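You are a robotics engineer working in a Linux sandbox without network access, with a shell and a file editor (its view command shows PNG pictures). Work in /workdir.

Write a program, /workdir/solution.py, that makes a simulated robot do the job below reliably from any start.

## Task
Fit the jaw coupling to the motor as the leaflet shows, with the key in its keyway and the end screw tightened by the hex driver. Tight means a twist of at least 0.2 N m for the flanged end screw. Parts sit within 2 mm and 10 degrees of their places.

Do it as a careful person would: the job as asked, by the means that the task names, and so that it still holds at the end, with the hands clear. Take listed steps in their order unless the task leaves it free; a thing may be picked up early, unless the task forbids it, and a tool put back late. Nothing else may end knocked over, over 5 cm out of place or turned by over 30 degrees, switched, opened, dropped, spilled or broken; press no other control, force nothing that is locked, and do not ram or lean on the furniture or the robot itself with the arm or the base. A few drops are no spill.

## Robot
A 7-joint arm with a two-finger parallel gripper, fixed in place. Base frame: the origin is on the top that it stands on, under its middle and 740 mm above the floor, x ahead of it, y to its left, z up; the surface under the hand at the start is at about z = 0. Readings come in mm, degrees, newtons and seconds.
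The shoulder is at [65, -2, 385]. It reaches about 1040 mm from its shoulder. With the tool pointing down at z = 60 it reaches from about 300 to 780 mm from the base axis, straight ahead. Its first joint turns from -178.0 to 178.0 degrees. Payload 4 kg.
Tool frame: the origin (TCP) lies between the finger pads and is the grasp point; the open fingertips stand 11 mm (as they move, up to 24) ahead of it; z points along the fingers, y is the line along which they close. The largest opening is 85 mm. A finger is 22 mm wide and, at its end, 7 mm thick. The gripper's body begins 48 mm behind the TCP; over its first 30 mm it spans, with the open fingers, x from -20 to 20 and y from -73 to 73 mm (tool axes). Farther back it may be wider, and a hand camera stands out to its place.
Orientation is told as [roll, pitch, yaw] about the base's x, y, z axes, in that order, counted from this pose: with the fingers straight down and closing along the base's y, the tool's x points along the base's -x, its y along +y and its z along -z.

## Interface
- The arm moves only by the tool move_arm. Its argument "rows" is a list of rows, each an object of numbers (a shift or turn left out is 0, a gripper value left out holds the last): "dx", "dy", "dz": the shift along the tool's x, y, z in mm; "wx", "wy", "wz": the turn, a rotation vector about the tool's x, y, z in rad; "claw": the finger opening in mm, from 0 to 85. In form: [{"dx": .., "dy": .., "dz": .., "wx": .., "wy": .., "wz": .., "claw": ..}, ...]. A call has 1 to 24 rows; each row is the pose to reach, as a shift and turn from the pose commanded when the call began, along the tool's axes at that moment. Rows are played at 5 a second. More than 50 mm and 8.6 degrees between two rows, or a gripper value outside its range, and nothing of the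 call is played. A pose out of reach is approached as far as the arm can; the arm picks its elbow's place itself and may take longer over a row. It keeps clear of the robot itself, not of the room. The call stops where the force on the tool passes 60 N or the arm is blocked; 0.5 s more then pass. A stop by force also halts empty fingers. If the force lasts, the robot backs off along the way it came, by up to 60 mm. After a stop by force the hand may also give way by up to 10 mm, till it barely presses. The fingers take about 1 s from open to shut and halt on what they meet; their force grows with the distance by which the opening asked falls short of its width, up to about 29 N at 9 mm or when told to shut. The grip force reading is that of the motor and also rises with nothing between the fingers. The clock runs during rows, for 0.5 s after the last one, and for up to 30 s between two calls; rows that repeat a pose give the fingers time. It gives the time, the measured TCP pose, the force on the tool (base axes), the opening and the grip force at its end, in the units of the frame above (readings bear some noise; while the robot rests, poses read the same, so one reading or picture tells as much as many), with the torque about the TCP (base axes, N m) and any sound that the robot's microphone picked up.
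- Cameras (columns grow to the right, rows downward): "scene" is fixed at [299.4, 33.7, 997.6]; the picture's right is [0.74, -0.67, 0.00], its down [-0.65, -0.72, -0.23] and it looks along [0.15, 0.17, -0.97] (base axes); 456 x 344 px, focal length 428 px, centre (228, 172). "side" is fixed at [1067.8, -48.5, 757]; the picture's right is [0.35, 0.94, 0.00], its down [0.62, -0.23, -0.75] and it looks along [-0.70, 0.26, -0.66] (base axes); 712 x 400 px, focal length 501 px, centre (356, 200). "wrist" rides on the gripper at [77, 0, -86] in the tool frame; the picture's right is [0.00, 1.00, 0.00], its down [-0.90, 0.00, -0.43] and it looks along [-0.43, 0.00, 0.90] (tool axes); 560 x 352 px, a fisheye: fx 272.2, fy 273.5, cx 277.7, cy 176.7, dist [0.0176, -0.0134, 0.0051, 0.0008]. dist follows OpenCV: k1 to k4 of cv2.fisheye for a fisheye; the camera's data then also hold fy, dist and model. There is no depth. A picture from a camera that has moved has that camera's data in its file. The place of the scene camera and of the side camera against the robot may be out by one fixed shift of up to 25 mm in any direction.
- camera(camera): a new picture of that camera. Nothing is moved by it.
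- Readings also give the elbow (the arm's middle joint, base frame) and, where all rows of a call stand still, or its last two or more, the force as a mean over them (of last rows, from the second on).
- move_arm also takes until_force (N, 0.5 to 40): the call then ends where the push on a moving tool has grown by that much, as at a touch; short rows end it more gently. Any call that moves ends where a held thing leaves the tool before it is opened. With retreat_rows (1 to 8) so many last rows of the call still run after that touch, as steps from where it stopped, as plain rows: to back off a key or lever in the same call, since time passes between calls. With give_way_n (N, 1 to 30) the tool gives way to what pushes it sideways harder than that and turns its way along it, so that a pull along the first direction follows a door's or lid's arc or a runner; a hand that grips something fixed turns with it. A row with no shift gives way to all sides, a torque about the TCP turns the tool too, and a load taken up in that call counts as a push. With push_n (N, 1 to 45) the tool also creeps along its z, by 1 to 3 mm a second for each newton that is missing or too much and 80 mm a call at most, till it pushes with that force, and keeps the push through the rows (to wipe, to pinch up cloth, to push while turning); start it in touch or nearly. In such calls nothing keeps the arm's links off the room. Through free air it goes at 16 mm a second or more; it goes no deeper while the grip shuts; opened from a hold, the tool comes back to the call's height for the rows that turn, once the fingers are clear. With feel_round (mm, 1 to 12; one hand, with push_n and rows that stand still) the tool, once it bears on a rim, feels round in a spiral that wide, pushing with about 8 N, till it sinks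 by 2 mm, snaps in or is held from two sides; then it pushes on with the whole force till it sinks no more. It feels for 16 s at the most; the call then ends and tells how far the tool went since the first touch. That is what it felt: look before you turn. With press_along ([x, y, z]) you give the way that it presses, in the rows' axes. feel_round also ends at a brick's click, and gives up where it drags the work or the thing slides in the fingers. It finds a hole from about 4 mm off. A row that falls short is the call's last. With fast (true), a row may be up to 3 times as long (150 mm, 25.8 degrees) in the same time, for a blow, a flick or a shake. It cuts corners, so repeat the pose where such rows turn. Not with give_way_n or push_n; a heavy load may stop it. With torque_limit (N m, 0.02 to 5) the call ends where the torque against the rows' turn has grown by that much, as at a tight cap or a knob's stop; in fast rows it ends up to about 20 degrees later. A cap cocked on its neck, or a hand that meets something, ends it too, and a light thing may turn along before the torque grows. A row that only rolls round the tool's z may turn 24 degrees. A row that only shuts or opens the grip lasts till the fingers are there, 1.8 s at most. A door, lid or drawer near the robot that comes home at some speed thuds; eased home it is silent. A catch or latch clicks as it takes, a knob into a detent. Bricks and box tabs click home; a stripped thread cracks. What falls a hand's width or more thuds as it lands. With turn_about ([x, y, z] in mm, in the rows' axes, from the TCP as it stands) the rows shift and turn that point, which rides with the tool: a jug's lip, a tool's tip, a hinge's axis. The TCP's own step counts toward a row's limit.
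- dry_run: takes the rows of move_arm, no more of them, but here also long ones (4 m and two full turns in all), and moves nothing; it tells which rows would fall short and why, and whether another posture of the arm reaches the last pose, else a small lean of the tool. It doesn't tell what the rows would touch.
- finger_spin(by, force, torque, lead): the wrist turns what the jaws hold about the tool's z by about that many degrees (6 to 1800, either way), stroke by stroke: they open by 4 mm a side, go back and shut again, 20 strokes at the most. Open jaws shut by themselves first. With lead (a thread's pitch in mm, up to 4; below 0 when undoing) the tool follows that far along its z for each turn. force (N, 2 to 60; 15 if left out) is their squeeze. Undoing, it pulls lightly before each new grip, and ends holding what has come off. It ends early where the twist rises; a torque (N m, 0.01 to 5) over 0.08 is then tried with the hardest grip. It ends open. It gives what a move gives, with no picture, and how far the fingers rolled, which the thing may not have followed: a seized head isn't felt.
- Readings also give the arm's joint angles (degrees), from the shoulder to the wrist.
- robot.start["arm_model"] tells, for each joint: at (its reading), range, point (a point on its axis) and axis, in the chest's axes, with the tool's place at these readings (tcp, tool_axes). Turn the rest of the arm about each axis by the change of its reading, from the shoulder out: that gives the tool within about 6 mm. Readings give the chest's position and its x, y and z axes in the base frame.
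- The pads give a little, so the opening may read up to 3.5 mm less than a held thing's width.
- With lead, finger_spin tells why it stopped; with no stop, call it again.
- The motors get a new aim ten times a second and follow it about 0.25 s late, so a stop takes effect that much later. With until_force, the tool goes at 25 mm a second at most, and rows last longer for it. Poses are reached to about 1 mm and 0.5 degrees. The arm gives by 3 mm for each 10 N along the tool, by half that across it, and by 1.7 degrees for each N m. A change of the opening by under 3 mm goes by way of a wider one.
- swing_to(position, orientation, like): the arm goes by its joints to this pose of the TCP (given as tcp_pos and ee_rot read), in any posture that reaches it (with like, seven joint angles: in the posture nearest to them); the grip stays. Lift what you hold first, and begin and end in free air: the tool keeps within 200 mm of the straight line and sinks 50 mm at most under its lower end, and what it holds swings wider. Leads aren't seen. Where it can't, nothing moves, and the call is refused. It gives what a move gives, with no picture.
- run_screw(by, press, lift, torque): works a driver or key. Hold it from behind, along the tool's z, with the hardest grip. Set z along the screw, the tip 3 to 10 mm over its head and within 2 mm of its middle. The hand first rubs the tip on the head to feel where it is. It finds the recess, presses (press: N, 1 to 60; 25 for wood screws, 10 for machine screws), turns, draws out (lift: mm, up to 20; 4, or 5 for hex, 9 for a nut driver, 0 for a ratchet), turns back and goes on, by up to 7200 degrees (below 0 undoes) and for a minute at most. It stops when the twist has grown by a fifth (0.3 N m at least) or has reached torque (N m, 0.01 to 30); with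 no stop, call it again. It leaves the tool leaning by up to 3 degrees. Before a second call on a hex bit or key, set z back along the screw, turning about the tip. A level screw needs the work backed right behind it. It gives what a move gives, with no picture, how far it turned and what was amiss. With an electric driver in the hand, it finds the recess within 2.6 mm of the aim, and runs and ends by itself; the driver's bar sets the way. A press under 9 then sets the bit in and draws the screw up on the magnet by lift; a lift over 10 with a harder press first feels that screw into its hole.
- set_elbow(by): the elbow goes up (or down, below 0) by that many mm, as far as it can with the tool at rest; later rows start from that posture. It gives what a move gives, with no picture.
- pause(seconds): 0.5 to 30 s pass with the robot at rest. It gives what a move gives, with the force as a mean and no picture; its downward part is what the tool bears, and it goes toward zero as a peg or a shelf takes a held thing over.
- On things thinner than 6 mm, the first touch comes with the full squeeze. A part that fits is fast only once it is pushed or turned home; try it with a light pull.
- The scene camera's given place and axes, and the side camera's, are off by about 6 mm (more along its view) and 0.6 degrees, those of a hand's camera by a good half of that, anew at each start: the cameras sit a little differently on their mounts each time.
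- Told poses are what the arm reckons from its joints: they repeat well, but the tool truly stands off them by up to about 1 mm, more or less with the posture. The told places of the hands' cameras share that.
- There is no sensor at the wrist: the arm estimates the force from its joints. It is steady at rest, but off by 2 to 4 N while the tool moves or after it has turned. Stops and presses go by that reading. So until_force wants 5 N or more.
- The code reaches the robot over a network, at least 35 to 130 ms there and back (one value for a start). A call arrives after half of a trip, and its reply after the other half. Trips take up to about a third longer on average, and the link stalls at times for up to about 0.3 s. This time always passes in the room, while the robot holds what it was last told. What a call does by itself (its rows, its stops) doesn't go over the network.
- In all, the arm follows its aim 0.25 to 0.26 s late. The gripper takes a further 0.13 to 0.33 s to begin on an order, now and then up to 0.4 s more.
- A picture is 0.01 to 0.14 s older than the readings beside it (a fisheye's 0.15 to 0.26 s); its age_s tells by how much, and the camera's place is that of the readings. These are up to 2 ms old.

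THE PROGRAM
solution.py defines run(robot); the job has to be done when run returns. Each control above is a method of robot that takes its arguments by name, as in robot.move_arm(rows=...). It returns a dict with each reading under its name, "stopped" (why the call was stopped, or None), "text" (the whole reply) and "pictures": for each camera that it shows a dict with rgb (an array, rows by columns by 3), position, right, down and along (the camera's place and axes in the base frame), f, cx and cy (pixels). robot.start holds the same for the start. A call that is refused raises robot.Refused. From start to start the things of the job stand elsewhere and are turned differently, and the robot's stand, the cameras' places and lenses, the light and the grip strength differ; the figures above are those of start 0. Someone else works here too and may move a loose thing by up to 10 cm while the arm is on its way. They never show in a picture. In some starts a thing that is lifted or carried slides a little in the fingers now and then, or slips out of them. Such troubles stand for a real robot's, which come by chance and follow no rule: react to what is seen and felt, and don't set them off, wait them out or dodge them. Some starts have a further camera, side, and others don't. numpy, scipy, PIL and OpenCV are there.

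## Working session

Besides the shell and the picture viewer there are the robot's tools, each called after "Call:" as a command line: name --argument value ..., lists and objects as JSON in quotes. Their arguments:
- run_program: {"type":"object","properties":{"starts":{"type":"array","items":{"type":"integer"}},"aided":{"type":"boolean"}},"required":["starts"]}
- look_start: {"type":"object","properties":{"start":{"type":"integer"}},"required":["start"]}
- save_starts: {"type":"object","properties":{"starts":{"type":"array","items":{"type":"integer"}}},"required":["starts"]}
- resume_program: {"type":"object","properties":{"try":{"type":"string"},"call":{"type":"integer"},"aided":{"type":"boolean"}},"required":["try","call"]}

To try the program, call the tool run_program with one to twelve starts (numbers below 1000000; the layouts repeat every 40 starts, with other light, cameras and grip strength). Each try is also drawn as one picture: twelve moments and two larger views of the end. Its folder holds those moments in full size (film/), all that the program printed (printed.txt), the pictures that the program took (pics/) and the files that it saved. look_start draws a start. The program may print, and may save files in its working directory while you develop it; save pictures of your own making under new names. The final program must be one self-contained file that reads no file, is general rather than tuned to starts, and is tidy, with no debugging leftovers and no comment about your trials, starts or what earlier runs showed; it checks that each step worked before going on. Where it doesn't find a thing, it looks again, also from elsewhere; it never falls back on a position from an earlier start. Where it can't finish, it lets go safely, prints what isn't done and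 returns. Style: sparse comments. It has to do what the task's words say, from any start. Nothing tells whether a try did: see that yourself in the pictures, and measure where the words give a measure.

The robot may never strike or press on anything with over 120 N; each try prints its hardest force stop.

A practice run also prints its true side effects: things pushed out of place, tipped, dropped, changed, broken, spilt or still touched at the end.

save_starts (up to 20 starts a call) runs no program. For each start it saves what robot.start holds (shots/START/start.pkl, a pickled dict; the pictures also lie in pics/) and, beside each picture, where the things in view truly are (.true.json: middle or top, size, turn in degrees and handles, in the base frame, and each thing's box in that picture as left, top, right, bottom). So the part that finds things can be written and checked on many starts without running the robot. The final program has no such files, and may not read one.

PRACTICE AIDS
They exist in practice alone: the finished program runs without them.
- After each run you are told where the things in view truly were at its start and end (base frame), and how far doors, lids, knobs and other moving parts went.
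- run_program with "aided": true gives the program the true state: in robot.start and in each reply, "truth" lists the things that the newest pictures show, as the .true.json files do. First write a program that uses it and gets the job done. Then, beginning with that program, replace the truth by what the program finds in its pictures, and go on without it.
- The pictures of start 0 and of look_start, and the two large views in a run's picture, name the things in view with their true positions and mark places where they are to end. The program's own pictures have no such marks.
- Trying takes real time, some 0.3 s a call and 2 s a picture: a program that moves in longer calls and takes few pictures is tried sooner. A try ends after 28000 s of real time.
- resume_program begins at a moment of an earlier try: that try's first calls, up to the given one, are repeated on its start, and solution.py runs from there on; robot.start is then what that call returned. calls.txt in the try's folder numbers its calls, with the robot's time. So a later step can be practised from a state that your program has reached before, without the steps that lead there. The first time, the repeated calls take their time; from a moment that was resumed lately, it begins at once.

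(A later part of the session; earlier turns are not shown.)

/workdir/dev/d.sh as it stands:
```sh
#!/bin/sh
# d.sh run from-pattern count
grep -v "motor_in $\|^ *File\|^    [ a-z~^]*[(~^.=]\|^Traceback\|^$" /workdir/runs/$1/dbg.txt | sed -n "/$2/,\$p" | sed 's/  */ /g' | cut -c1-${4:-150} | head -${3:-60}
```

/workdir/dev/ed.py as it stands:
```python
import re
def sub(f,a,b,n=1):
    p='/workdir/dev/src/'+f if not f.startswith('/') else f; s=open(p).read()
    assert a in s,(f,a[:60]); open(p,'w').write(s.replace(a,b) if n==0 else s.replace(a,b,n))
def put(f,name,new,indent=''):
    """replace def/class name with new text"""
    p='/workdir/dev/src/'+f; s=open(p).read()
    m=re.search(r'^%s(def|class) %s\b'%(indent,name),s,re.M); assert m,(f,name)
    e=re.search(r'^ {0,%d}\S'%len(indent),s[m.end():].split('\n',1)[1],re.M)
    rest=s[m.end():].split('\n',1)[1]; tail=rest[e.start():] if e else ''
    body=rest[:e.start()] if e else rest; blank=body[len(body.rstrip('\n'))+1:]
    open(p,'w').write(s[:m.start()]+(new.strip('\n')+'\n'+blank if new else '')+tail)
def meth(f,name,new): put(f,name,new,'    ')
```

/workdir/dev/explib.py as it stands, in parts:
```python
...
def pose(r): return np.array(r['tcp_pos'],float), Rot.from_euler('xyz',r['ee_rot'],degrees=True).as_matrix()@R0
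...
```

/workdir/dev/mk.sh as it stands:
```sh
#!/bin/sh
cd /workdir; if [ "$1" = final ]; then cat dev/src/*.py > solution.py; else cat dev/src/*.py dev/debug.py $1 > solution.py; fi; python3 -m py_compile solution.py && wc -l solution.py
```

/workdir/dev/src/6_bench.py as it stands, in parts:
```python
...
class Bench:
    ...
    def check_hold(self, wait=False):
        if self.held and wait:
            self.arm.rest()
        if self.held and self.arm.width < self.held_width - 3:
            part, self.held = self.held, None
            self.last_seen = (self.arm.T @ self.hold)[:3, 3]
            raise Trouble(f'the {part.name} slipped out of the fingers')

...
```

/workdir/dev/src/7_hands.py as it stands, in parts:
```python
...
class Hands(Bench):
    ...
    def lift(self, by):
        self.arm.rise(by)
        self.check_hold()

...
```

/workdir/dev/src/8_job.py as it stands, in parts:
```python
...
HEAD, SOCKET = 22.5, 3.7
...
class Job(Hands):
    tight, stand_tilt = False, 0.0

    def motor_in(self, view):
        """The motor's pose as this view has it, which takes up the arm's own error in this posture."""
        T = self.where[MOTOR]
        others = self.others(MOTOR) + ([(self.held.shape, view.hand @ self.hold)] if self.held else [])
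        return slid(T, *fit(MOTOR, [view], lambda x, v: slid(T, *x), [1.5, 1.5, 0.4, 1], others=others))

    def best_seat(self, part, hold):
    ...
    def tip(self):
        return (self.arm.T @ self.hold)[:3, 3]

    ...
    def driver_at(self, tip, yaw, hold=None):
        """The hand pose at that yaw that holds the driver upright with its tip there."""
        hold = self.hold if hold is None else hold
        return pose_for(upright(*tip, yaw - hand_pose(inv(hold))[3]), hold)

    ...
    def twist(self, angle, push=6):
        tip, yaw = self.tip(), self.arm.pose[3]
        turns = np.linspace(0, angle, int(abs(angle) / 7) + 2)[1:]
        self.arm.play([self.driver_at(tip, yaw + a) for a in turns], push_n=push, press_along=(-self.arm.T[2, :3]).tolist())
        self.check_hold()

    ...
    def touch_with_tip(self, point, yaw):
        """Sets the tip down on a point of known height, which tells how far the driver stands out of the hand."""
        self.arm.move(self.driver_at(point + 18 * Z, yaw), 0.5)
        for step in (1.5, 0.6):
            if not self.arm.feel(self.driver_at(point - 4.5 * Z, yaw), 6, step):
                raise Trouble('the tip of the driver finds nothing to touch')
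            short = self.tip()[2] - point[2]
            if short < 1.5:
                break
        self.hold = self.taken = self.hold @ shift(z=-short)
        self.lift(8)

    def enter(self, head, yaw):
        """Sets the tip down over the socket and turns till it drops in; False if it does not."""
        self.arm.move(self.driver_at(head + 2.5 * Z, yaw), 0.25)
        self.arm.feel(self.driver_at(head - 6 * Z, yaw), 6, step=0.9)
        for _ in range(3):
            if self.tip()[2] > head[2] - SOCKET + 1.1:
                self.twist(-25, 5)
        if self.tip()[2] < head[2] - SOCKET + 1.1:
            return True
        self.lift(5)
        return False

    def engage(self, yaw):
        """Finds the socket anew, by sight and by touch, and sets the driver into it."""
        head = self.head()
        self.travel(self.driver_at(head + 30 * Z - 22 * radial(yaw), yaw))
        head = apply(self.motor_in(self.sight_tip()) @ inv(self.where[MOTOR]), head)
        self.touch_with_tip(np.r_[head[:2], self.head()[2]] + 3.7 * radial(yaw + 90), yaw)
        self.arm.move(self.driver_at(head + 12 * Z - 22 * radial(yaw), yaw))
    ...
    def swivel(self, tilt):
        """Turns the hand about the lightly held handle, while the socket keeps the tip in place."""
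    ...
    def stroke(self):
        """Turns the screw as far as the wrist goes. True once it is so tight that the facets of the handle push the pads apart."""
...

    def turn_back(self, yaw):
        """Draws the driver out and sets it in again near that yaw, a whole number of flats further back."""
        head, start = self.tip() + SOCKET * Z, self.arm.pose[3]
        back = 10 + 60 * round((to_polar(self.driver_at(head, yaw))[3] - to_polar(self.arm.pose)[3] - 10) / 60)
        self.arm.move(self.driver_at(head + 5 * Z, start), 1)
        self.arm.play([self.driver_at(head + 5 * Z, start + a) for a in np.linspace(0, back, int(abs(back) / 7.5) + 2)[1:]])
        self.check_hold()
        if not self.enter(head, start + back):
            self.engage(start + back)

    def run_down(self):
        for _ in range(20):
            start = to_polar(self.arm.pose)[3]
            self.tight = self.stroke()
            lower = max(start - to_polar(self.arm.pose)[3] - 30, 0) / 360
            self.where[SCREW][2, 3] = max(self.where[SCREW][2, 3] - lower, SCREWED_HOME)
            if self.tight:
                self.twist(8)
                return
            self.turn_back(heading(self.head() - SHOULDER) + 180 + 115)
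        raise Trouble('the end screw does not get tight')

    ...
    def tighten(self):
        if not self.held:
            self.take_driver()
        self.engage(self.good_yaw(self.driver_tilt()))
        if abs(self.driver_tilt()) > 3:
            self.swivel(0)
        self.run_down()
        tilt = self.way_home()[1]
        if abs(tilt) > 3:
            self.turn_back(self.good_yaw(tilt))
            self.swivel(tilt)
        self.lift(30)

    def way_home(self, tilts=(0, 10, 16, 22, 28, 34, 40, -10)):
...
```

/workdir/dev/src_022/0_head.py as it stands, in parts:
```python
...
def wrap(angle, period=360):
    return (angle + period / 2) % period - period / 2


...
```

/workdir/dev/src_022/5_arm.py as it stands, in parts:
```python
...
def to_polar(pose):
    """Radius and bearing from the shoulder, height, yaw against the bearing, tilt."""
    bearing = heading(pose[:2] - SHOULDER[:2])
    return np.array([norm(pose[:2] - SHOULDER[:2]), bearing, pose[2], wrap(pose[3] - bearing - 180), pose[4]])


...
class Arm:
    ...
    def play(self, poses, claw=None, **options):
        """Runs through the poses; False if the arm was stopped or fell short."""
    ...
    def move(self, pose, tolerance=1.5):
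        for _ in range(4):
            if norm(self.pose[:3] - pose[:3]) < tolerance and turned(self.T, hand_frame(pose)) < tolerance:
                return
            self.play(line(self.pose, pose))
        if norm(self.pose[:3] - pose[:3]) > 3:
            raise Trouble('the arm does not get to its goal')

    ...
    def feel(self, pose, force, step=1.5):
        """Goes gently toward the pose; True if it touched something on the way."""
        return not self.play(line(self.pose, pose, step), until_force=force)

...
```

```bash
cd /workdir/dev; r=$(ls ../runs | tail -1); echo $r; ./d.sh $r tighten 400 130 | grep -v "twist (-60\|motor_in" | head -120
```

```text
024_start33
 0 0 tighten
 4 234 <follow #0 True err[-0.4 -0.4 0. ] yaw0 tilt 0/0
 7 237 <follow #1 True err[-0.1 -0.5 0. ] yaw0 tilt 0/0
 11 243 <feel False left [-0.35 -0.26 -0.53] foot F [-0.3 -0.5 -1.3]
 18 249 <grip True polar [234. 0. 119. -0. 10.] w 23.7/39
 21 251 <inspect_hold #3 hold [ 18.18 0.84 113.56] pitch -10.0 err[0.5 0.2 0.6] yaw0 tilt 1/0 a0.84
 21 251 engage 129.58
 24 256 <inspect_hold #4 hold [ 18.55 0.26 113.16] pitch -10.4 err[0.9 0.5 0.8] yaw0 tilt 0/0 a0.75
 24 256 <sight_tip hold [ 18.27 0.72 113.21] err[1.2 1. 0.8] yaw0 tilt 0/0
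 27 262 <feel True left [ 0.2 -0.28 5.06] foot 158.8 F [-0.1 -0.4 0.1]
 28 262 <touch_with_tip hold [ 18.37 0.72 113.75]
 31 264 <inspect_hold #5 hold [ 18.07 0.24 113.63] pitch -10.4 err[ 1.7 -0.4 0.4] yaw0 tilt 0/1 a0.72
 31 264 <sight_tip hold [ 18.02 0.43 113.64] err[ 1.7 -0.2 0.4] yaw0 tilt 0/1
 37 271 <feel True left [-0.32 0.04 5.07] foot 157.3 F [-1.1 0. 0.4]
 38 272 <twist (-25, 5) tip [537.37 170.34 156.77] rel -95 w 23.7 t7 -0.04 F [-0.5 2.9 4. ]
 39 273 <twist (-25, 5) tip [537.32 170.62 154.78] rel -120 w 23.7 t7 -0.17 F [-1.3 2.8 4.4]
 39 273 <enter True head [537.87 169.59 158.2 ] tip [537.32 170.62 154.78]
 39 273 swivel 0
 45 279 <swivel tilt -1.4 hold [ -1.58 0.89 114.61] err[ 2.5 -0.3 -0.3] yaw0 tilt 0/1
 45 279 run_down
 45 279 turn_back 314.58
 54 294 <feel True left [0.05 0.4 6.3 ] foot 158.7 F [0.1 1. 1.6]
 55 295 <twist (-25, 5) tip [538.12 169.58 157.28] rel 105 w 23.0 t7 0.01 F [-1.8 -0.4 5.2]
 56 297 <twist (-25, 5) tip [538.26 169.33 156.89] rel 81 w 23.0 t7 0.28 F [-2.7 -0.9 4.4]
 57 298 <twist (-25, 5) tip [537.97 169.39 154.89] rel 55 w 23.0 t7 0.36 F [-2.8 -2.4 5. ]
 57 298 <enter True head [537.27 170.42 158.39] tip [537.97 169.39 154.89]
 60 305 turn_back 314.58
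 69 321 <feel False left [0.56 0.19 2.5 ] foot 154.6 F [1. 0.5 4.9]
 69 321 <enter True head [536.59 170.18 158.08] tip [537.93 170.31 154.59]
 73 330 turn_back 314.58
 83 346 <feel True left [0.19 0.58 6.01] foot 157.4 F [-1.3 1.4 1.3]
 84 347 <twist (-25, 5) tip [536.75 171.37 157.38] rel 111 w 23.0 t7 0.18 F [-2.5 -0.3 5.9]
 85 348 <twist (-25, 5) tip [537.49 171.62 157.4 ] rel 86 w 23.0 t7 0.30 F [-2.3 0. 3.9]
 86 350 <twist (-25, 5) tip [537.18 171.82 157.39] rel 61 w 23.0 t7 0.56 F [-1.3 -0.5 4.6]
 88 351 <enter False head [536.6 170.16 157.38] tip [537.73 169.87 162.99]
 88 351 engage 335.50
 91 355 <inspect_hold #7 hold [ -1.6 0.62 114.65] pitch 1.5 err[1.3 0.7 0.1] yaw0 tilt 0/1 a0.81
 91 355 <sight_tip hold [ -1.72 0.22 114.65] err[1.4 0.3 0.1] yaw0 tilt 0/1
 93 360 <feel True left [ 0.42 -0.34 4.65] foot 157.4 F [-1. 0.3 -0.8]
 94 361 <touch_with_tip hold [ -1.73 0.22 114.8 ]
 97 363 <inspect_hold #8 hold [ -2.21 0.58 114.76] pitch 1.7 err[ 1.4 0.1 -0.1] yaw0 tilt 1/1 a0.80
 97 363 <sight_tip hold [ -2.65 0.49 114.75] err[ 1.8 -0. -0.1] yaw0 tilt 1/1
 103 370 <feel True left [1.16 0.08 4.82] foot 156.0 F [-1.2 0.7 0.1]
 104 371 <twist (-25, 5) tip [538.36 169.25 153.52] rel 111 w 23.0 t7 0.12 F [-1. -1. 2.6]
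 104 371 <enter True head [537.25 169.88 157.2 ] tip [538.36 169.25 153.52]
 108 380 turn_back 314.58
 117 397 <feel True left [ 0.38 -0.21 2.5 ] foot 152.8 F [1.2 1. 1.5]
 117 397 <enter True head [536.84 169.98 156.32] tip [537.61 170.22 152.83]
 121 407 turn_back 314.58
 130 423 <feel False left [0.69 0.2 2.5 ] foot 152.3 F [ 1. -0.2 4.3]
 130 423 <enter True head [536.79 169.9 155.82] tip [537.49 170.1 152.32]
 134 432 turn_back 314.58
 143 448 <feel True left [0.33 0.07 2.2 ] foot 151.3 F [-0.6 0. 1. ]
 143 448 <enter True head [537.01 169.54 155.12] tip [537.56 170.18 151.33]
 148 460 turn_back 314.58
 158 478 <feel True left [ 0.54 -0. 3.9 ] foot 152.2 F [ 1.4 0.8 -0.9]
 159 479 <twist (-25, 5) tip [537.9 169.91 152.03] rel 66 w 23.0 t7 0.20 F [ 0.6 -0.9 4.2]
 160 480 <twist (-25, 5) tip [537.67 169.83 152.22] rel 41 w 23.0 t7 0.30 F [-0.7 -1.7 4.7]
 161 482 <twist (-25, 5) tip [537.68 169.63 152.13] rel 16 w 23.0 t7 0.40 F [ 0. -1.4 3. ]
 164 484 <enter False head [537.05 170.19 154.32] tip [538.15 169.46 156.92]
 164 484 engage 290.50
 167 488 <inspect_hold #9 hold [ -2.02 0.8 114.86] pitch 1.8 err[0.1 0.4 1.1] yaw0 tilt 1/1 a0.55
 167 488 <sight_tip hold [ -2.72 1. 114.84] err[0.8 0.6 1.1] yaw0 tilt 1/1
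 169 493 <feel True left [-0.22 -0.21 5.54] foot 155.7 F [0.6 0.1 0.2]
 170 494 <touch_with_tip hold [ -2.75 1.01 115.87]
 173 496 <inspect_hold #10 hold [ -3.15 1.29 115.9 ] pitch 2.0 err[ 1.7 0.8 -0.1] yaw0 tilt 1/1 a0.57
 173 496 <sight_tip hold [ -3.58 0.86 115.89] err[ 2.2 0.4 -0.1] yaw0 tilt 1/1
 176 500 <feel False left [ 0.32 -0.26 2.06] foot 150.8 F [ 0.3 -0.5 2.9]
 176 500 <enter True head [537.41 169.85 154.7 ] tip [538.27 169.3 150.76]
 180 510 turn_back 314.58
 189 525 <feel False left [ 0.53 -0.63 2.4 ] foot 150.2 F [ 1.9 -1.2 3.7]
 189 525 <enter True head [537.15 170.82 153.76] tip [538.26 170. 150.16]
 190 526 <twist (-40,) tip [538.23 169.55 149.96] rel 61 w 23.0 t7 0.26 F [-2.5 -3.6 4.7]
 191 528 <twist (-40,) tip [538.14 169.33 149.96] rel 21 w 23.0 t7 0.38 F [-1.5 -3. 4.5]
 192 530 <twist (-40,) tip [537.77 169.24 149.86] rel -19 w 23.0 t7 0.39 F [-3.5 -3.2 4.8]
 193 532 <twist (-40,) tip [537.1 168.99 149.66] rel -59 w 23.0 t7 0.43 F [-4.8 -3.1 4.9]
 194 534 <twist (-40,) tip [536.61 169.41 149.56] rel -99 w 23.0 t7 0.39 F [-3.4 -1.9 5.7]
 195 535 <twist (-40,) tip [536.59 170.05 149.45] rel -139 w 23.0 t7 0.05 F [-3.3 -1.6 6.4]
 195 535 turn_back 314.58
 204 551 <feel False left [ 0.63 -0.1 2.2 ] foot 149.4 F [0.9 1. 3.6]
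 204 551 <enter True head [536.59 170.05 153.15] tip [537.58 170.46 149.36]
 205 552 <twist (-40,) tip [537.76 170.07 149.26] rel 71 w 23.0 t7 0.24 F [0.2 0. 4.7]
 206 554 <twist (-40,) tip [538.08 169.74 149.36] rel 31 w 23.0 t7 0.29 F [-0.8 -0.7 5.6]
 207 556 <twist (-40,) tip [537.73 169.24 149.16] rel -9 w 23.0 t7 0.46 F [-1.5 -0.2 4.6]
 208 558 <twist (-40,) tip [537.2 169.32 149.06] rel -49 w 23.0 t7 0.38 F [-0.7 -0.6 6.7]
 209 559 <twist (-40,) tip [536.63 169.4 148.85] rel -89 w 23.0 t7 0.27 F [-1.2 1.2 5.9]
 210 561 <twist (-40,) tip [536.6 170.59 148.96] rel -128 w 23.0 t7 -0.35 F [1.1 1.3 5.8]
 210 561 turn_back 314.58
 214 564 TROUBLE in turn_back the arm does not get to its goal
 214 564 tighten
 214 564 engage 139.58
 219 570 <inspect_hold #11 hold [-16.59 -0.09 122.05] pitch 8.4 err[ 0. -0.5 -2.5] yaw0 tilt 6/9 a0.67
 219 570 <sight_tip hold [-16.54 -0.48 122.06] err[-0. -0.9 -2.5] yaw0 tilt 6/9
 224 578 <feel False left [ 0.43 -0.38 1.69] foot 150.1 F [-1.3 -0.6 3.3]
 224 578 TROUBLE in touch_with_tip the tip of the driver finds nothing to touch
 224 578 tighten
 224 578 engage 139.58
 227 581 <inspect_hold #12 hold [-16.5 -0.18 121.99] pitch 8.3 err[-1. -0.5 -2.2] yaw0 tilt 0/2 a0.62
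 227 581 <sight_tip hold [-16.48 -0.93 122. ] err[-1. -1.3 -2.2] yaw0 tilt 0/2
 229 586 <feel False left [0.12 0.81 1.75] foot 150.2 F [ 0.2 -0.3 1.3]
 229 586 TROUBLE in touch_with_tip the tip of the driver finds nothing to touch
 229 586 tighten
 229 586 engage 139.58
 232 589 <inspect_hold #13 hold [-16.11 -0.05 122.07] pitch 8.1 err[-0.2 -0.8 -2.7] yaw0 tilt 0/3 a0.57
 232 589 <sight_tip hold [-16.23 0.89 122.06] err[-0.1 0.1 -2.7] yaw0 tilt 0/3
 237 596 <feel False left [0.07 0.25 1.82] foot 150.3 F [-0.4 0.1 4.3]
 237 596 TROUBLE in touch_with_tip the tip of the driver finds nothing to touch
 237 596 tighten
 237 596 engage 139.58
 240 598 <inspect_hold #14 hold [-16.2 -0.14 122.05] pitch 8.2 err[-0.4 -0.8 -2.1] yaw0 tilt 0/3 a0.64
 240 598 <sight_tip hold [-16.1 -0.53 122.07] err[-0.5 -1.2 -2.1] yaw0 tilt 0/3
 245 605 <feel False left [ 0.18 -0.28 1.83] foot 150.3 F [-0.6 -0.6 3. ]
 245 605 TROUBLE in touch_with_tip the tip of the driver finds nothing to touch
 245 605 Traceback (most recent call last):
 try: _run(Spy(robot))
 try: r=f(self,*a,**k)
 try: r=f(self,*a,**k)
 try: r=f(self,*a,**k)
 raise Trouble('the tip of the driver finds nothing to touch')
<run_path>.Trouble: the tip of the driver finds nothing to touch
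```

```bash
cd /workdir/dev; cat > a.py <<'E'
from ed import *
sub('8_job.py',"self.driver_at(point - 4.5 * Z, yaw), 6, step)","self.driver_at(point - 9 * Z, yaw), 6, step)")
meth('8_job.py','enter','''
    def enter(self, head, yaw):
        """Sets the tip down over the socket and turns till it drops in; False if it does not."""
        self.arm.move(self.driver_at(head + 2.5 * Z, yaw), 0.25)
        self.arm.feel(self.driver_at(head - 6.5 * Z, yaw), 6, step=0.9)
        for _ in range(3):
            if self.tip()[2] > head[2] - SOCKET + 1.3:
                self.twist(-25, 5)
        if self.tip()[2] < head[2] - SOCKET + 1.3:
            self.entered = (head + self.tip()) / 2, yaw
            return True
        self.draw_out()
        return False

    def draw_out(self):
        self.twist(15, 3)
        self.lift(SOCKET + 5)
''')
meth('8_job.py','turn_back','''
    def turn_back(self, yaw):
        """Draws the driver out and sets it in again near that yaw, a whole number of flats further back."""
        head = self.tip() + SOCKET * Z
        self.draw_out()
        start = self.arm.pose[3]
        back = 60 * round((to_polar(self.driver_at(head, yaw))[3] - to_polar(self.arm.pose)[3]) / 60)
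        if abs(wrap(start + back - self.entered[1])) < 70:
            head[:2] = self.entered[0][:2]
        self.arm.play([self.driver_at(head + 5 * Z, start + a) for a in np.linspace(0, back, int(abs(back) / 7.5) + 2)[1:]])
        self.check_hold()
        if not self.enter(head, start + back):
            self.engage(start + back)
''')
sub('8_job.py',"    tight, stand_tilt = False, 0.0","    tight, entered = False, None")
sub('8_job.py',"""            if self.tight:
                self.twist(8)
                return
""","""            if self.tight:
                return
""")
sub('8_job.py',"""            self.swivel(tilt)
        self.lift(30)""","""            self.swivel(tilt)
        self.draw_out()
        self.lift(20)""")
sub('8_job.py',"- 30, 0) / 360","- 20, 0) / 360")
sub('8_job.py',"    tight, entered = False, None","    entered = None")
sub('8_job.py',"self.tight = self.stroke()","tight = self.stroke()")
sub('8_job.py',"if self.tight:","if tight:")
E
python3 a.py; ./mk.sh
```

```text
1582 solution.py
```

Call:
run_program --starts '[33,0,8,23,39,1,2,3]' --aided true

```text
start 33: the program ran to its end; ended at 573 s after 444 calls; force stops 0; side effects: wc driver is still touched; picture: runs/025_start33/film.png
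truly, at the start (base frame, mm): motor hub middle [655.0, 373.0, 20.0], turned 103.0 degrees; coupling spider middle [641.0, 69.0, 8.0], turned 173.0 degrees; pump hub middle [687.0, 288.0, 20.0], turned -135.0 degrees; flanged end screw middle [476.0, 86.0, 11.0], turned 7.0 degrees; hex driver middle [292.0, 2.0, 71.0], turned -131.0 degrees
truly, at the end (base frame, mm): motor hub middle [538.0, 170.0, 139.0], turned -143.0 degrees; shaft key middle [543.0, 177.0, 147.0], turned 85.0 degrees; coupling spider middle [641.0, 69.0, 8.0], turned 173.0 degrees; pump hub middle [687.0, 288.0, 20.0], turned -135.0 degrees; flanged end screw middle [537.0, 170.0, 147.0], turned 31.0 degrees; hex driver middle [534.0, 166.0, 220.0], turned -87.0 degrees; parts block middle [328.0, 45.0, 17.0], turned -131.0 degrees; leaflet middle [796.0, -60.0, 133.0], turned -124.0 degrees
Trying again: the motor hub slipped out of the fingers.
Trying again: the motor hub is not in its place.
Trying again: the tip of the driver finds nothing to touch.
Trying again: the tip of the driver finds nothing to touch.
Trying again: the tip of the driver finds nothing to touch.
Trying again: the tip of the driver finds nothing to touch.
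^^^^^^^^^^^^^^^^^^^^^^^^^^^
  File "solution.py", line 1544, in g
    try: r=f(self,*a,**k)
           ~^^^^^^^^^^^^^
  File "solution.py", line 1323, in touch_with_tip
    raise Trouble('the tip of the driver finds nothing to touch')
<run_path>.Trouble: the tip of the driver finds nothing to touch

start 0: the program ran to its end; ended at 771 s after 541 calls; force stops 0; side effects: wc driver is still touched; picture: runs/025_start0/film.png
truly, at the start (base frame, mm): motor hub middle [679.0, 181.0, 20.0], turned -7.0 degrees; shaft key middle [606.0, 124.0, 12.0], turned -127.0 degrees; coupling spider middle [467.0, 309.0, 8.0], turned -19.0 degrees; pump hub middle [265.0, 246.0, 20.0], turned -143.0 degrees; flanged end screw middle [749.0, 365.0, 11.0], turned -80.0 degrees; leaflet middle [440.0, 540.0, 133.0], turned -5.0 degrees
truly, at the end (base frame, mm): motor hub middle [550.0, 210.0, 139.0], turned 0.0 degrees; shaft key middle [550.0, 200.0, 131.0], turned -88.0 degrees; coupling spider middle [467.0, 309.0, 8.0], turned -19.0 degrees; pump hub middle [265.0, 246.0, 20.0], turned -143.0 degrees; flanged end screw middle [550.0, 210.0, 141.0], turned -168.0 degrees; hex driver middle [550.0, 210.0, 245.0], turned -129.0 degrees; parts block middle [811.0, 232.0, 17.0], turned -14.0 degrees; leaflet middle [440.0, 540.0, 133.0], turned -5.0 degrees
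Trying again: the arm does not get to its goal.
Trying again: the tip of the driver finds nothing to touch.
Trying again: the tip of the driver finds nothing to touch.
Trying again: the tip of the driver finds nothing to touch.
Trying again: the stand is out of reach.
Trying again: the stand is out of reach.
Trying again: the stand is out of reach.
Trying again: the stand is out of reach.
, in put_back
    yaw, tube = self.way_home([self.driver_tilt()])[0], self.where[STAND][:3, 3] + TUBE_TOP * Z
                ~~~~~~~~~~~~~^^^^^^^^^^^^^^^^^^^^^^
  File "solution.py", line 1444, in way_home
    raise Trouble('the stand is out of reach')
<run_path>.Trouble: the stand is out of reach

start 8: the program ran to its end; ended at 380 s after 287 calls; force stops 0; side effects: none; picture: runs/025_start8/film.png
truly, at the start (base frame, mm): motor hub middle [338.0, 281.0, 20.0], turned 106.0 degrees; shaft key middle [590.0, -182.0, 3.0], turned 12.0 degrees; coupling spider middle [378.0, 54.0, 8.0], turned 167.0 degrees; pump hub middle [547.0, 28.0, 20.0], turned 0.0 degrees; flanged end screw middle [513.0, -275.0, 11.0], turned 167.0 degrees; hex driver middle [696.0, -173.0, 71.0], turned -15.0 degrees; parts block middle [643.0, -158.0, 17.0], turned -15.0 degrees
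truly, at the end (base frame, mm): motor hub middle [467.0, -99.0, 139.0], turned -45.0 degrees; shaft key middle [590.0, -182.0, 3.0], turned 12.0 degrees; coupling spider middle [378.0, 54.0, 8.0], turned 167.0 degrees; pump hub middle [547.0, 28.0, 20.0], turned 0.0 degrees; flanged end screw middle [513.0, -275.0, 11.0], turned 167.0 degrees; hex driver middle [696.0, -173.0, 71.0], turned -15.0 degrees; parts block middle [643.0, -158.0, 17.0], turned -15.0 degrees; leaflet middle [628.0, 181.0, 133.0], turned -45.0 degrees
Trying again: the key could not be picked up.
Trying again: the key could not be picked up.
Trying again: the key could not be picked up.
Trying again: the key could not be picked up.
 1281, in mount
    self.fetch(part, lambda hold: self.best_seat(part, hold)[0])
    ~~~~~~~~~~^^^^^^^^^^^^^^^^^^^^^^^^^^^^^^^^^^^^^^^^^^^^^^^^^^
  File "solution.py", line 1186, in fetch
    raise Trouble(f'the {part.name} could not be picked up')
<run_path>.Trouble: the key could not be picked up

start 23: the program ran to its end; ended at 706 s after 507 calls; force stops 0; side effects: wc driver is still touched; picture: runs/025_start23/film.png
truly, at the start (base frame, mm): motor hub middle [838.0, 147.0, 20.0], turned -115.0 degrees; shaft key middle [349.0, 179.0, 12.0], turned 150.0 degrees; coupling spider middle [643.0, 102.0, 8.0], turned -158.0 degrees; pump hub middle [477.0, -12.0, 20.0], turned -109.0 degrees; flanged end screw middle [301.0, 338.0, 11.0], turned -119.0 degrees; hex driver middle [271.0, 61.0, 71.0], turned -165.0 degrees; leaflet middle [561.0, -208.0, 133.0], turned 179.0 degrees; parts block middle [324.0, 76.0, 17.0], turned -165.0 degrees
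truly, at the end (base frame, mm): motor hub middle [500.0, 140.0, 139.0], turned 177.0 degrees; shaft key middle [500.0, 149.0, 131.0], turned 86.0 degrees; coupling spider middle [643.0, 102.0, 8.0], turned -158.0 degrees; pump hub middle [477.0, -12.0, 20.0], turned -109.0 degrees; flanged end screw middle [500.0, 140.0, 141.0], turned 161.0 degrees; hex driver middle [498.0, 136.0, 227.0], turned 157.0 degrees; parts block middle [324.0, 76.0, 17.0], turned -165.0 degrees; leaflet middle [561.0, -208.0, 133.0], turned 179.0 degrees
Trying again: the tip of the driver finds nothing to touch.
Trying again: the tip of the driver finds nothing to touch.
Trying again: the tip of the driver finds nothing to touch.
Trying again: the tip of the driver finds nothing to touch.
^^^^^^^^^^^^^^^^^^^^^^^^^^^
  File "solution.py", line 1544, in g
    try: r=f(self,*a,**k)
           ~^^^^^^^^^^^^^
  File "solution.py", line 1323, in touch_with_tip
    raise Trouble('the tip of the driver finds nothing to touch')
<run_path>.Trouble: the tip of the driver finds nothing to touch

start 39: the program ran to its end; ended at 593 s after 621 calls; force stops 0; side effects: none; picture: runs/025_start39/film.png
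truly, at the start (base frame, mm): motor hub middle [493.0, 372.0, 20.0], turned 147.0 degrees; shaft key middle [516.0, 71.0, 3.0], turned -44.0 degrees; coupling spider middle [757.0, 363.0, 8.0], turned 171.0 degrees; pump hub middle [727.0, 234.0, 20.0], turned -76.0 degrees; flanged end screw middle [411.0, 195.0, 11.0], turned -159.0 degrees; hex driver middle [417.0, -51.0, 71.0], turned -126.0 degrees
truly, at the end (base frame, mm): motor hub middle [538.0, 240.0, 139.0], turned -135.0 degrees; shaft key middle [516.0, 71.0, 3.0], turned -44.0 degrees; coupling spider middle [757.0, 363.0, 8.0], turned 171.0 degrees; pump hub middle [727.0, 234.0, 20.0], turned -76.0 degrees; flanged end screw middle [411.0, 195.0, 11.0], turned -159.0 degrees; parts block middle [450.0, -7.0, 17.0], turned -126.0 degrees; hex driver middle [417.0, -51.0, 71.0], turned -126.0 degrees; leaflet middle [689.0, -35.0, 133.0], turned -138.0 degrees
Trying again: the motor hub slipped out of the fingers.
Trying again: the key could not be picked up.
Trying again: the key could not be picked up.
Trying again: the key could not be picked up.
Trying again: the key could not be picked up.
 1281, in mount
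    self.fetch(part, lambda hold: self.best_seat(part, hold)[0])
    ~~~~~~~~~~^^^^^^^^^^^^^^^^^^^^^^^^^^^^^^^^^^^^^^^^^^^^^^^^^^
  File "solution.py", line 1186, in fetch
    raise Trouble(f'the {part.name} could not be picked up')
<run_path>.Trouble: the key could not be picked up

start 1: the program ran to its end; ended at 1001 s after 933 calls; force stops 0; side effects: none; picture: runs/025_start1/film.png
truly, at the start (base frame, mm): motor hub middle [490.0, 357.0, 20.0], turned -122.0 degrees; coupling spider middle [557.0, 72.0, 8.0], turned 120.0 degrees; pump hub middle [641.0, 296.0, 20.0], turned 10.0 degrees; flanged end screw middle [350.0, 51.0, 11.0], turned 10.0 degrees; hex driver middle [193.0, 109.0, 71.0], turned -160.0 degrees
truly, at the end (base frame, mm): 
Trying again: the end screw could not be picked up.
Trying again: the end screw could not be picked up.
Trying again: the end screw could not be picked up.
Trying again: the end screw could not be picked up.
 in mount
    self.fetch(part, lambda hold: self.best_seat(part, hold)[0])
    ~~~~~~~~~~^^^^^^^^^^^^^^^^^^^^^^^^^^^^^^^^^^^^^^^^^^^^^^^^^^
  File "solution.py", line 1186, in fetch
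    raise Trouble(f'the {part.name} could not be picked up')
<run_path>.Trouble: the end screw could not be picked up

start 2: the program ran to its end; ended at 1046 s after 824 calls; force stops 0; side effects: none; picture: runs/025_start2/film.png
truly, at the start (base frame, mm): motor hub middle [510.0, -391.0, 20.0], turned 130.0 degrees; shaft key middle [399.0, -193.0, 12.0], turned -113.0 degrees; coupling spider middle [574.0, -76.0, 8.0], turned -115.0 degrees; pump hub middle [768.0, -339.0, 20.0], turned 172.0 degrees; flanged end screw middle [328.0, -303.0, 11.0], turned 122.0 degrees; hex driver middle [185.0, -197.0, 71.0], turned 171.0 degrees; parts block middle [240.0, -205.0, 17.0], turned 171.0 degrees
truly, at the end (base frame, mm): motor hub middle [500.0, -260.0, 139.0], turned 179.0 degrees; shaft key middle [500.0, -251.0, 131.0], turned -90.0 degrees; coupling spider middle [500.0, -260.0, 152.0], turned -180.0 degrees; pump hub middle [500.0, -260.0, 165.0], turned 60.0 degrees; flanged end screw middle [500.0, -260.0, 141.0], turned 61.0 degrees; hex driver middle [186.0, -197.0, 71.0], turned 51.0 degrees; parts block middle [240.0, -205.0, 17.0], turned 171.0 degrees; leaflet middle [604.0, -576.0, 133.0], turned -177.0 degrees
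Trying again: the arm does not get to its goal.
Trying again: the arm does not get to its goal.

start 3: the program ran to its end; ended at 495 s after 457 calls; force stops 0; side effects: wc driver is still touched; picture: runs/025_start3/film.png
truly, at the start (base frame, mm): motor hub middle [686.0, 221.0, 20.0], turned -139.0 degrees; shaft key middle [541.0, 14.0, 12.0], turned 15.0 degrees; coupling spider middle [382.0, 134.0, 8.0], turned 83.0 degrees; pump hub middle [419.0, 279.0, 20.0], turned 52.0 degrees; flanged end screw middle [449.0, 0.0, 11.0], turned 71.0 degrees; lid middle [495.0, -467.0, 153.0], turned -120.0 degrees; penetrating oil can middle [495.0, -467.0, 81.0], turned -120.0 degrees; hex driver middle [396.0, 0.0, 71.0], turned -145.0 degrees
truly, at the end (base frame, mm): motor hub middle [538.0, 170.0, 139.0], turned -135.0 degrees; coupling spider middle [382.0, 134.0, 8.0], turned 83.0 degrees; pump hub middle [419.0, 279.0, 20.0], turned 52.0 degrees; flanged end screw middle [537.0, 170.0, 147.0], turned 160.0 degrees; hex driver middle [537.0, 166.0, 226.0], turned -176.0 degrees; parts block middle [441.0, 31.0, 17.0], turned -145.0 degrees; leaflet middle [755.0, -26.0, 133.0], turned -138.0 degrees
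Trying again: the end screw could not be picked up.
Trying again: the tip of the driver finds nothing to touch.
Trying again: the tip of the driver finds nothing to touch.
Trying again: the tip of the driver finds nothing to touch.
Trying again: the tip of the driver finds nothing to touch.
^^^^^^^^^^^^^^^^^^^^^^^^^^^
  File "solution.py", line 1544, in g
    try: r=f(self,*a,**k)
           ~^^^^^^^^^^^^^
  File "solution.py", line 1323, in touch_with_tip
    raise Trouble('the tip of the driver finds nothing to touch')
<run_path>.Trouble: the tip of the driver finds nothing to touch
```

```bash
cd /workdir/dev; echo == 33; ./d.sh 025_start33 "mount motor" 75 140 | grep -v "motor_in\|follow"
```

```text
== 33
 59 67 mount motor hub
 66 93 <grip False polar [703. 32. 83. -95. -0.] w 71.0/71
 66 93 set_aside motor hub
 75 108 <feel False left [ 0.24 0.05 -0.1 ] foot F [-1.2 -0.4 -0.3]
 80 113 <grip True polar [791. 32. 25. 6. -22.] w 54.7/71
 83 116 put_down [596.4 359. 0. ] y90
 86 118 <inspect_hold #19 hold [-5.2 0.15 24.46] pitch 22.2 err[ 1. -0.1 0.6] yaw0 tilt 0/0 a0.74
 91 125 <feel False left [0.54 0.54 2.48] foot -0.0 F [-0.5 1.1 3.6]
 104 143 <feel False left [-0.46 0.5 -0.72] foot F [1.5 0. 1. ]
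 111 150 <grip True polar [647. 34. 24. -94. 0.] w 54.7/71
 112 150 TROUBLE in mount the motor hub slipped out of the fingers
 113 152 STOP move_arm stopped in row 2: the held thing left the tool; the commanded pose is now the measured one [600.2, 362.0, 97.2] [2.0,
 115 153 mount motor hub
 115 153 search motor hub [596.8 361.4 40.1]
 139 181 <feel False left [0.07 0.19 0.08] foot F [ 0.6 -0.3 0.3]
 142 184 <grip True polar [654. 34. 24. -36. 0.] w 54.7/71
 147 187 <inspect_hold #29 hold [ 0.03 -0.02 24.95] pitch -0.4 err[1.1 0.4 0.9] yaw3 tilt 1/1 a0.61
 147 187 insert motor hub
 150 194 <inspect_hold #30 hold [-0.13 0.16 24.96] pitch -0.2 err[1. 0.2 1.5] yaw8 tilt 0/0 a0.53
 156 198 <inspect_hold #31 hold [-0.05 0.21 24.94] pitch -0.4 err[-0.2 0.1 1.5] yaw8 tilt 0/0 a0.55
 161 207 <feel True left [ 0.31 -0.69 4.07] foot 120.7 F [ 1.5 -0.8 1.8]
 170 215 <offset_of (0.99,-7.14,0.76) [([538.0, 169.0, 139.0], -142.0, 0)]
 170 215 take_again motor hub [537.5 169.8 120.5] y-142
 172 222 <feel False left [-1.07 -0.18 -0.23] foot F [ 0.3 -0.6 -0.8]
 173 224 TROUBLE in mount the motor hub is not in its place
 173 224 mount motor hub
 176 226 <inspect_hold #34 hold [-0.49 0.07 24.99] pitch -0.3 err[0.1 0.5 1.8] yaw3 tilt 0/0 a0.69
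 176 226 insert motor hub
 179 228 <inspect_hold #35 hold [-0.54 0.05 24.96] pitch -0.3 err[ 0. -0.2 2.4] yaw4 tilt 0/0 a0.67
 185 233 <inspect_hold #36 hold [-0.37 -0.1 24.98] pitch -0.4 err[0.2 0.6 1.7] yaw4 tilt 0/0 a0.68
 190 242 <feel True left [ 0.28 -0.03 4.37] foot 121.0 F [ 0.5 -0.5 0.8]
 199 250 <offset_of (0.96,-1.83,0.76) [([538.0, 170.0, 139.0], -138.0, 0)]
 199 250 mount key
 211 267 <feel False left [0.24 0.47 0.17] foot F [-1.1 0. 1. ]
 218 272 <grip True polar [462. -4. 42. -19. 0.] w 6.1/22
 221 274 <inspect_hold #42 hold [-0.59 0.21 41.6 ] pitch 0.2 err[ 0.7 0.1 -0. ] yaw1 tilt 1/0 a0.95
 221 274 insert key
 224 279 <inspect_hold #43 hold [-0.59 0.21 41.6 ] pitch 0.2 err[ 0.6 -0. 0.5] yaw-0 tilt 0/0 a0.97
 227 281 <inspect_hold #44 hold [ 3.36 0.22 41.27] pitch -7.5 err[-1.6 0.1 0.8] yaw0 tilt 8/0 a0.90
 232 287 <feel True left [0.29 0.48 5.22] foot 143.8 F [-0.3 1. 1.3]
 235 289 <inspect_hold #45 hold [ 5.12 0.02 45. ] pitch -6.0 err[-3.3 -0.6 -3.4] yaw0 tilt 1/7 a0.81
 240 295 <feel False left [ 0.05 -0.07 1.8 ] foot 140.2 F [-0.4 -1.8 4.8]
 250 304 <offset_of (2.33,0.44,0.51) [([537.0, 178.0, 151.0], 123.0, 47)]
 250 304 mount end screw
 260 320 <feel False left [ 0.08 -0.79 0.49] foot F [0.4 0.7 1.9]
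 267 325 <grip True polar [ 426. 12. 43. -131. 0.] w 9.6/25
 270 327 <inspect_hold #51 hold [ 0.07 -0.07 42.83] pitch -0.2 err[-0.2 -0.2 0.6] yaw0 tilt 0/2 a0.57
 270 327 insert end screw
 274 335 <inspect_hold #52 hold [-0.07 0. 42.79] pitch -0.2 err[ 0.4 -0.6 0.7] yaw0 tilt 0/2 a0.91
 279 339 <inspect_hold #53 hold [-0.11 -0. 42.78] pitch -0.2 err[ 0. -0.5 0.8] yaw0 tilt 0/2 a0.84
 284 344 <feel False left [ 0.07 0.08 -0.65] foot 136.3 F [ 1. -0.5 2.5]
 293 353 <offset_of (-0.20,-0.00,0.85) [([537.0, 170.0, 147.0], 177.0, 0)]
 293 353 tighten
```

```bash
cd /workdir/dev; echo == 8; ./d.sh 025_start8 "mount key" 14 140; echo == 39; ./d.sh 025_start39 "mount key" 14 140; echo == 1; ./d.sh 025_start1 "mount end" 16 140; echo == 3; ./d.sh 025_start3 "mount end" 22 140
```

```text
== 8
 103 135 mount key
 103 135 set_aside key
 107 142 <follow #22 False err[-1.6 -0. 9. ] yaw-1 tilt 0/90
 107 142 <grip False polar [545. -20. 148. 31. -15.] w 13.2/13
 111 147 <follow #23 False err[ 0. 0.9 -0. ] yaw-1 tilt 90/90
 111 147 <grip False polar [562. -19. 162. -60. 0.] w 13.2/13
 111 147 set_aside key
 115 152 <follow #24 False err[-6.9 0.4 9. ] yaw-1 tilt 0/90
 115 152 <grip False polar [543. -20. 148. 31. -15.] w 13.2/13
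 119 157 <follow #25 False err[-0.3 0.8 -0. ] yaw-1 tilt 90/90
 119 157 <grip False polar [567. -19. 162. -61. -0.] w 13.2/13
 119 157 set_aside key
 123 163 <follow #26 False err[-6.9 0.3 9. ] yaw-1 tilt 0/90
 123 163 <grip False polar [543. -20. 148. 31. -15.] w 13.2/13
== 39
 133 163 mount key
 133 163 set_aside key
 137 167 <follow #29 False err[-7. 0.6 9. ] yaw-10 tilt 0/90
 137 167 <grip False polar [467. 9. 146. 36. 0.] w 22.6/22
 141 170 <follow #30 True err[-6.6 -0.1 9. ] yaw-3 tilt 0/90
 144 173 <follow #31 True err[-0.6 1. 9. ] yaw2 tilt 0/90
 146 176 <feel False left [ 0.68 -0.19 -0.12] foot F [-0.4 -1.9 0.2]
 155 184 <grip False polar [462. 9. 103. 39. 0.] w 21.8/22
 159 187 <follow #33 True err[-1.6 0.5 9. ] yaw-6 tilt 0/90
 162 190 <follow #34 True err[-6.6 0.1 9. ] yaw1 tilt 0/90
 164 194 <feel False left [ 0.2 -0.02 -0.38] foot F [2.5 0. 0.7]
 173 201 <grip False polar [467. 9. 102. 38. 0.] w 21.8/22
 177 204 <follow #36 True err[-6.4 0.8 9. ] yaw2 tilt 0/90
 180 206 <follow #37 True err[-0.7 0.8 9. ] yaw1 tilt 0/90
== 1
 175 203 mount end screw
 179 208 <follow #34 True err[-1.2 -0.5 0.3] yaw0 tilt 0/0
 182 210 <follow #35 True err[-1.1 -0.4 0.4] yaw0 tilt 0/0
 186 217 <feel False left [ 0.38 0.02 -0.53] foot F [-1. 0.7 1.5]
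 189 219 <grip False polar [296. 10. 102. -10. -0.] w 24.8/25
 193 223 <follow #37 False err[-4.7 -0.6 0.3] yaw0 tilt 0/141
 193 223 <grip False polar [296. 10. 162. -10. 0.] w 24.8/25
 193 223 set_aside end screw
 197 226 <follow #38 False err[ 3.8 -3.3 -2.4] yaw0 tilt 57/141
 197 226 <grip False polar [211. 14. 156. 1. 12.] w 40.9/40
 197 226 set_aside end screw
 201 230 <follow #39 False err[-1.5 -0.7 0.3] yaw0 tilt 0/141
 201 230 <grip False polar [207. 14. 152. -26. 15.] w 40.9/40
 201 230 set_aside end screw
 205 235 <follow #40 True err[-1.8 -2.1 0.3] yaw0 tilt 0/141
 208 238 <follow #41 True err[-2.3 -1.8 0.3] yaw0 tilt 0/141
== 3
 165 186 mount end screw
 169 189 <follow #33 True err[-2. -0.7 0.2] yaw0 tilt 0/0
 172 192 <follow #34 True err[-0.1 -0.6 0.3] yaw0 tilt 0/0
 174 197 <feel True left [ 1.05 0.59 12.3 ] foot F [ 0.6 -1.9 0.9]
 177 199 <grip False polar [389. 0. 115. 15. -0.] w 16.3/16
 181 202 <follow #36 True err[ 0.1 -0.2 0.3] yaw0 tilt 0/0
 184 205 <follow #37 True err[ 0.1 -0.3 0.2] yaw0 tilt 0/0
 186 209 <feel True left [ 0.25 -0.07 12.5 ] foot F [-1.8 -1.3 2.9]
 189 212 <grip False polar [388. 0. 115. 15. -0.] w 16.3/16
 193 214 <follow #39 True err[-0.6 -0.4 0.3] yaw0 tilt 0/0
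 196 217 <follow #40 True err[-0.3 -0.4 0.3] yaw0 tilt 0/0
 201 224 <feel True left [ 0.84 -0.82 12.32] foot F [-1.2 -0.7 1.5]
 204 226 <grip False polar [389. -0. 115. 15. -0.] w 16.3/16
 208 229 <follow #42 True err[-0.8 -0.5 0.3] yaw0 tilt 0/0
 211 232 <follow #43 True err[ 0.2 -0.4 0.3] yaw0 tilt 0/0
 214 238 <feel True left [ 0.05 -0.05 12.24] foot F [0.2 0.3 3.9]
 217 240 <grip False polar [388. 0. 114. 15. -0.] w 16.3/16
 221 242 <follow #45 True err[ 0.2 -0.7 0.2] yaw0 tilt 0/0
 224 245 <follow #46 True err[-1.1 -0.5 0.3] yaw0 tilt 0/0
 229 252 <feel True left [ 0.79 -0.09 12.1 ] foot F [ 0.3 -1. 2.2]
 232 254 <grip False polar [390. 0. 115. 15. -0.] w 16.3/16
 236 257 <follow #48 True err[-2. -0.6 0.2] yaw0 tilt 0/0
```

```bash
cd /workdir/dev; echo == 3; ./d.sh 025_start3 "tighten" 22 140 | grep -v follow; echo == 23; ./d.sh 025_start23 "tighten" 400 130 | grep -v "twist (-60\|motor_in\|follow" | awk '/TROUBLE/{n++} n<1' | tail -32
```

```text
== 3
 401 428 tighten
 410 439 <feel False left [ 0.37 -0.3 0.32] foot F [ 2.9 -3.1 -1.3]
 417 444 <grip True polar [336. -0. 120. -0. -0.] w 24.0/39
 420 446 <inspect_hold #87 hold [ -0.64 -0.31 115.8 ] pitch -0.2 err[ 1.8 -0. -0.1] yaw0 tilt 0/0 a0.88
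 420 446 engage 139.60
 423 451 <inspect_hold #88 hold [-16.64 0.05 124.44] pitch 9.5 err[ 5.6 0.1 -9.6] yaw0 tilt 10/0 a0.69
 423 451 <sight_tip hold [-16.39 0.03 124.44] err[ 5.3 0.1 -9.6] yaw0 tilt 10/0
 423 451 <motor_in [-0.22 0.01 -0.02]
 428 458 <feel False left [ 0.35 -0.25 -0.23] foot 149.0 F [ 0.7 -1.7 -1.8]
 428 458 TROUBLE in touch_with_tip the tip of the driver finds nothing to touch
 428 458 tighten
 428 458 engage 139.60
 431 460 <inspect_hold #89 hold [-16.32 0.37 124.48] pitch 9.4 err[ 3.8 0.2 -9.8] yaw0 tilt 0/10 a0.69
 431 460 <sight_tip hold [-15.76 0.91 124.57] err[ 3.3 0.7 -9.8] yaw0 tilt 0/10
 431 460 <motor_in [-0.13 0.18 0.07]
 433 466 <feel False left [ 0.04 1.02 -0.27] foot 148.9 F [-0.2 1.4 -0.6]
 433 466 TROUBLE in touch_with_tip the tip of the driver finds nothing to touch
 433 466 tighten
 433 466 engage 139.60
 436 468 <inspect_hold #90 hold [-16.37 0.25 124.48] pitch 9.4 err[ 3.7 0.4 -9.6] yaw0 tilt 0/9 a0.64
== 23
 427 585 <twist (-40,) tip [499.01 140.48 149.12] rel -111 w 23.0 t7 -0.01 F [ 0.4 -1. 3. ]
 427 585 turn_back 312.71
 428 586 <twist (15, 3) tip [499.06 140.25 149.22] rel -96 w 23.0 t7 0.02 F [ 1.6 -1.7 1.2]
 436 600 <feel False left [ 0.81 -0.07 3. ] foot 149.3 F [-1.4 -1.3 3.8]
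 436 600 <enter True head [500.24 140.34 152.82] tip [500.4 140.48 149.33]
 437 602 <twist (-40,) tip [500.55 140.09 149.02] rel 105 w 23.0 t7 -0.08 F [0.9 0.3 6.1]
 438 604 <twist (-40,) tip [500.5 139.56 148.72] rel 64 w 23.0 t7 -0.02 F [ 1.9 -1.9 6.7]
 439 606 <twist (-40,) tip [500.06 139.42 148.72] rel 24 w 23.0 t7 -0.11 F [ 1.8 -0.2 2.1]
 440 608 <twist (-40,) tip [499.55 139.63 148.73] rel -16 w 23.0 t7 -0.13 F [ 0.1 -1.9 5.1]
 441 610 <twist (-40,) tip [499.65 139.59 148.52] rel -56 w 23.0 t7 -0.10 F [ 0.3 -0.9 5.8]
 442 611 <twist (-40,) tip [498.97 139.51 148.62] rel -96 w 23.0 t7 -0.08 F [ 0.8 -1.1 6.7]
 443 613 <twist (-40,) tip [499.26 140.12 148.13] rel -136 w 23.0 t7 -0.04 F [ 0.3 -0.2 5.4]
 443 613 turn_back 312.71
 444 614 <twist (15, 3) tip [499.44 140.16 148.52] rel -121 w 23.0 t7 -0.01 F [ 0.9 -1.6 3.3]
 452 629 <feel True left [-0.24 -0.34 3.1 ] foot 148.4 F [-0.2 1.1 1.3]
 452 629 <enter True head [500.32 140.41 151.83] tip [500.18 140.55 148.43]
 453 631 <twist (-40,) tip [500.53 140.18 148.32] rel 80 w 23.0 t7 -0.08 F [-2.2 -4.1 6.1]
 454 633 <twist (-40,) tip [501.95 141.19 148.13] rel 40 w 24.2 t7 -0.30 F [ 0.5 -3.1 7.4]
 455 634 <twist (-10,) tip [501.76 140.71 148.12] rel 30 w 23.0 t7 -0.22 F [0.5 2.7 4.3]
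 456 635 <twist (-10,) tip [501.24 140.39 148.12] rel 20 w 23.8 t7 -0.30 F [ 0.7 -0.8 3.7]
 456 635 turn_back 127.71
 457 636 <twist (15, 3) tip [500.99 140.76 148.23] rel 34 w 23.8 t7 -0.02 F [ 2.1 -2.7 1.9]
 464 647 <feel True left [ 0.36 -0.2 6.3 ] foot 151.6 F [-0.1 -1.4 1.4]
 465 648 <twist (-25, 5) tip [501.91 140.7 151.63] rel -111 w 23.8 t7 0.02 F [-1.7 -3. 4.5]
 466 650 <twist (-25, 5) tip [502.15 140.47 151.52] rel -136 w 23.8 t7 0.01 F [-2.4 -2.7 4.3]
 467 651 <twist (-25, 5) tip [502.65 140.69 151.63] rel -161 w 23.8 t7 -0.06 F [-3.1 -0.6 4.2]
 468 652 <twist (15, 3) tip [502.75 140.33 151.72] rel -146 w 23.8 t7 0.02 F [-1. -2.3 3. ]
 470 654 <enter False head [501.24 140.39 151.82] tip [502.56 139.73 160.72]
 470 654 engage -248.31
 473 658 <inspect_hold #54 hold [-23.06 0.13 128.87] pitch 11.9 err[ 8. 0.7 -11.9] yaw0 tilt 11/0 a0.74
 473 658 <sight_tip hold [-23.05 0.33 128.88] err[ 8. 0.8 -11.9] yaw0 tilt 11/0
 478 666 <feel False left [0.1 0.02 0.14] foot 143.6 F [-2.2 -0.5 0.2]
```

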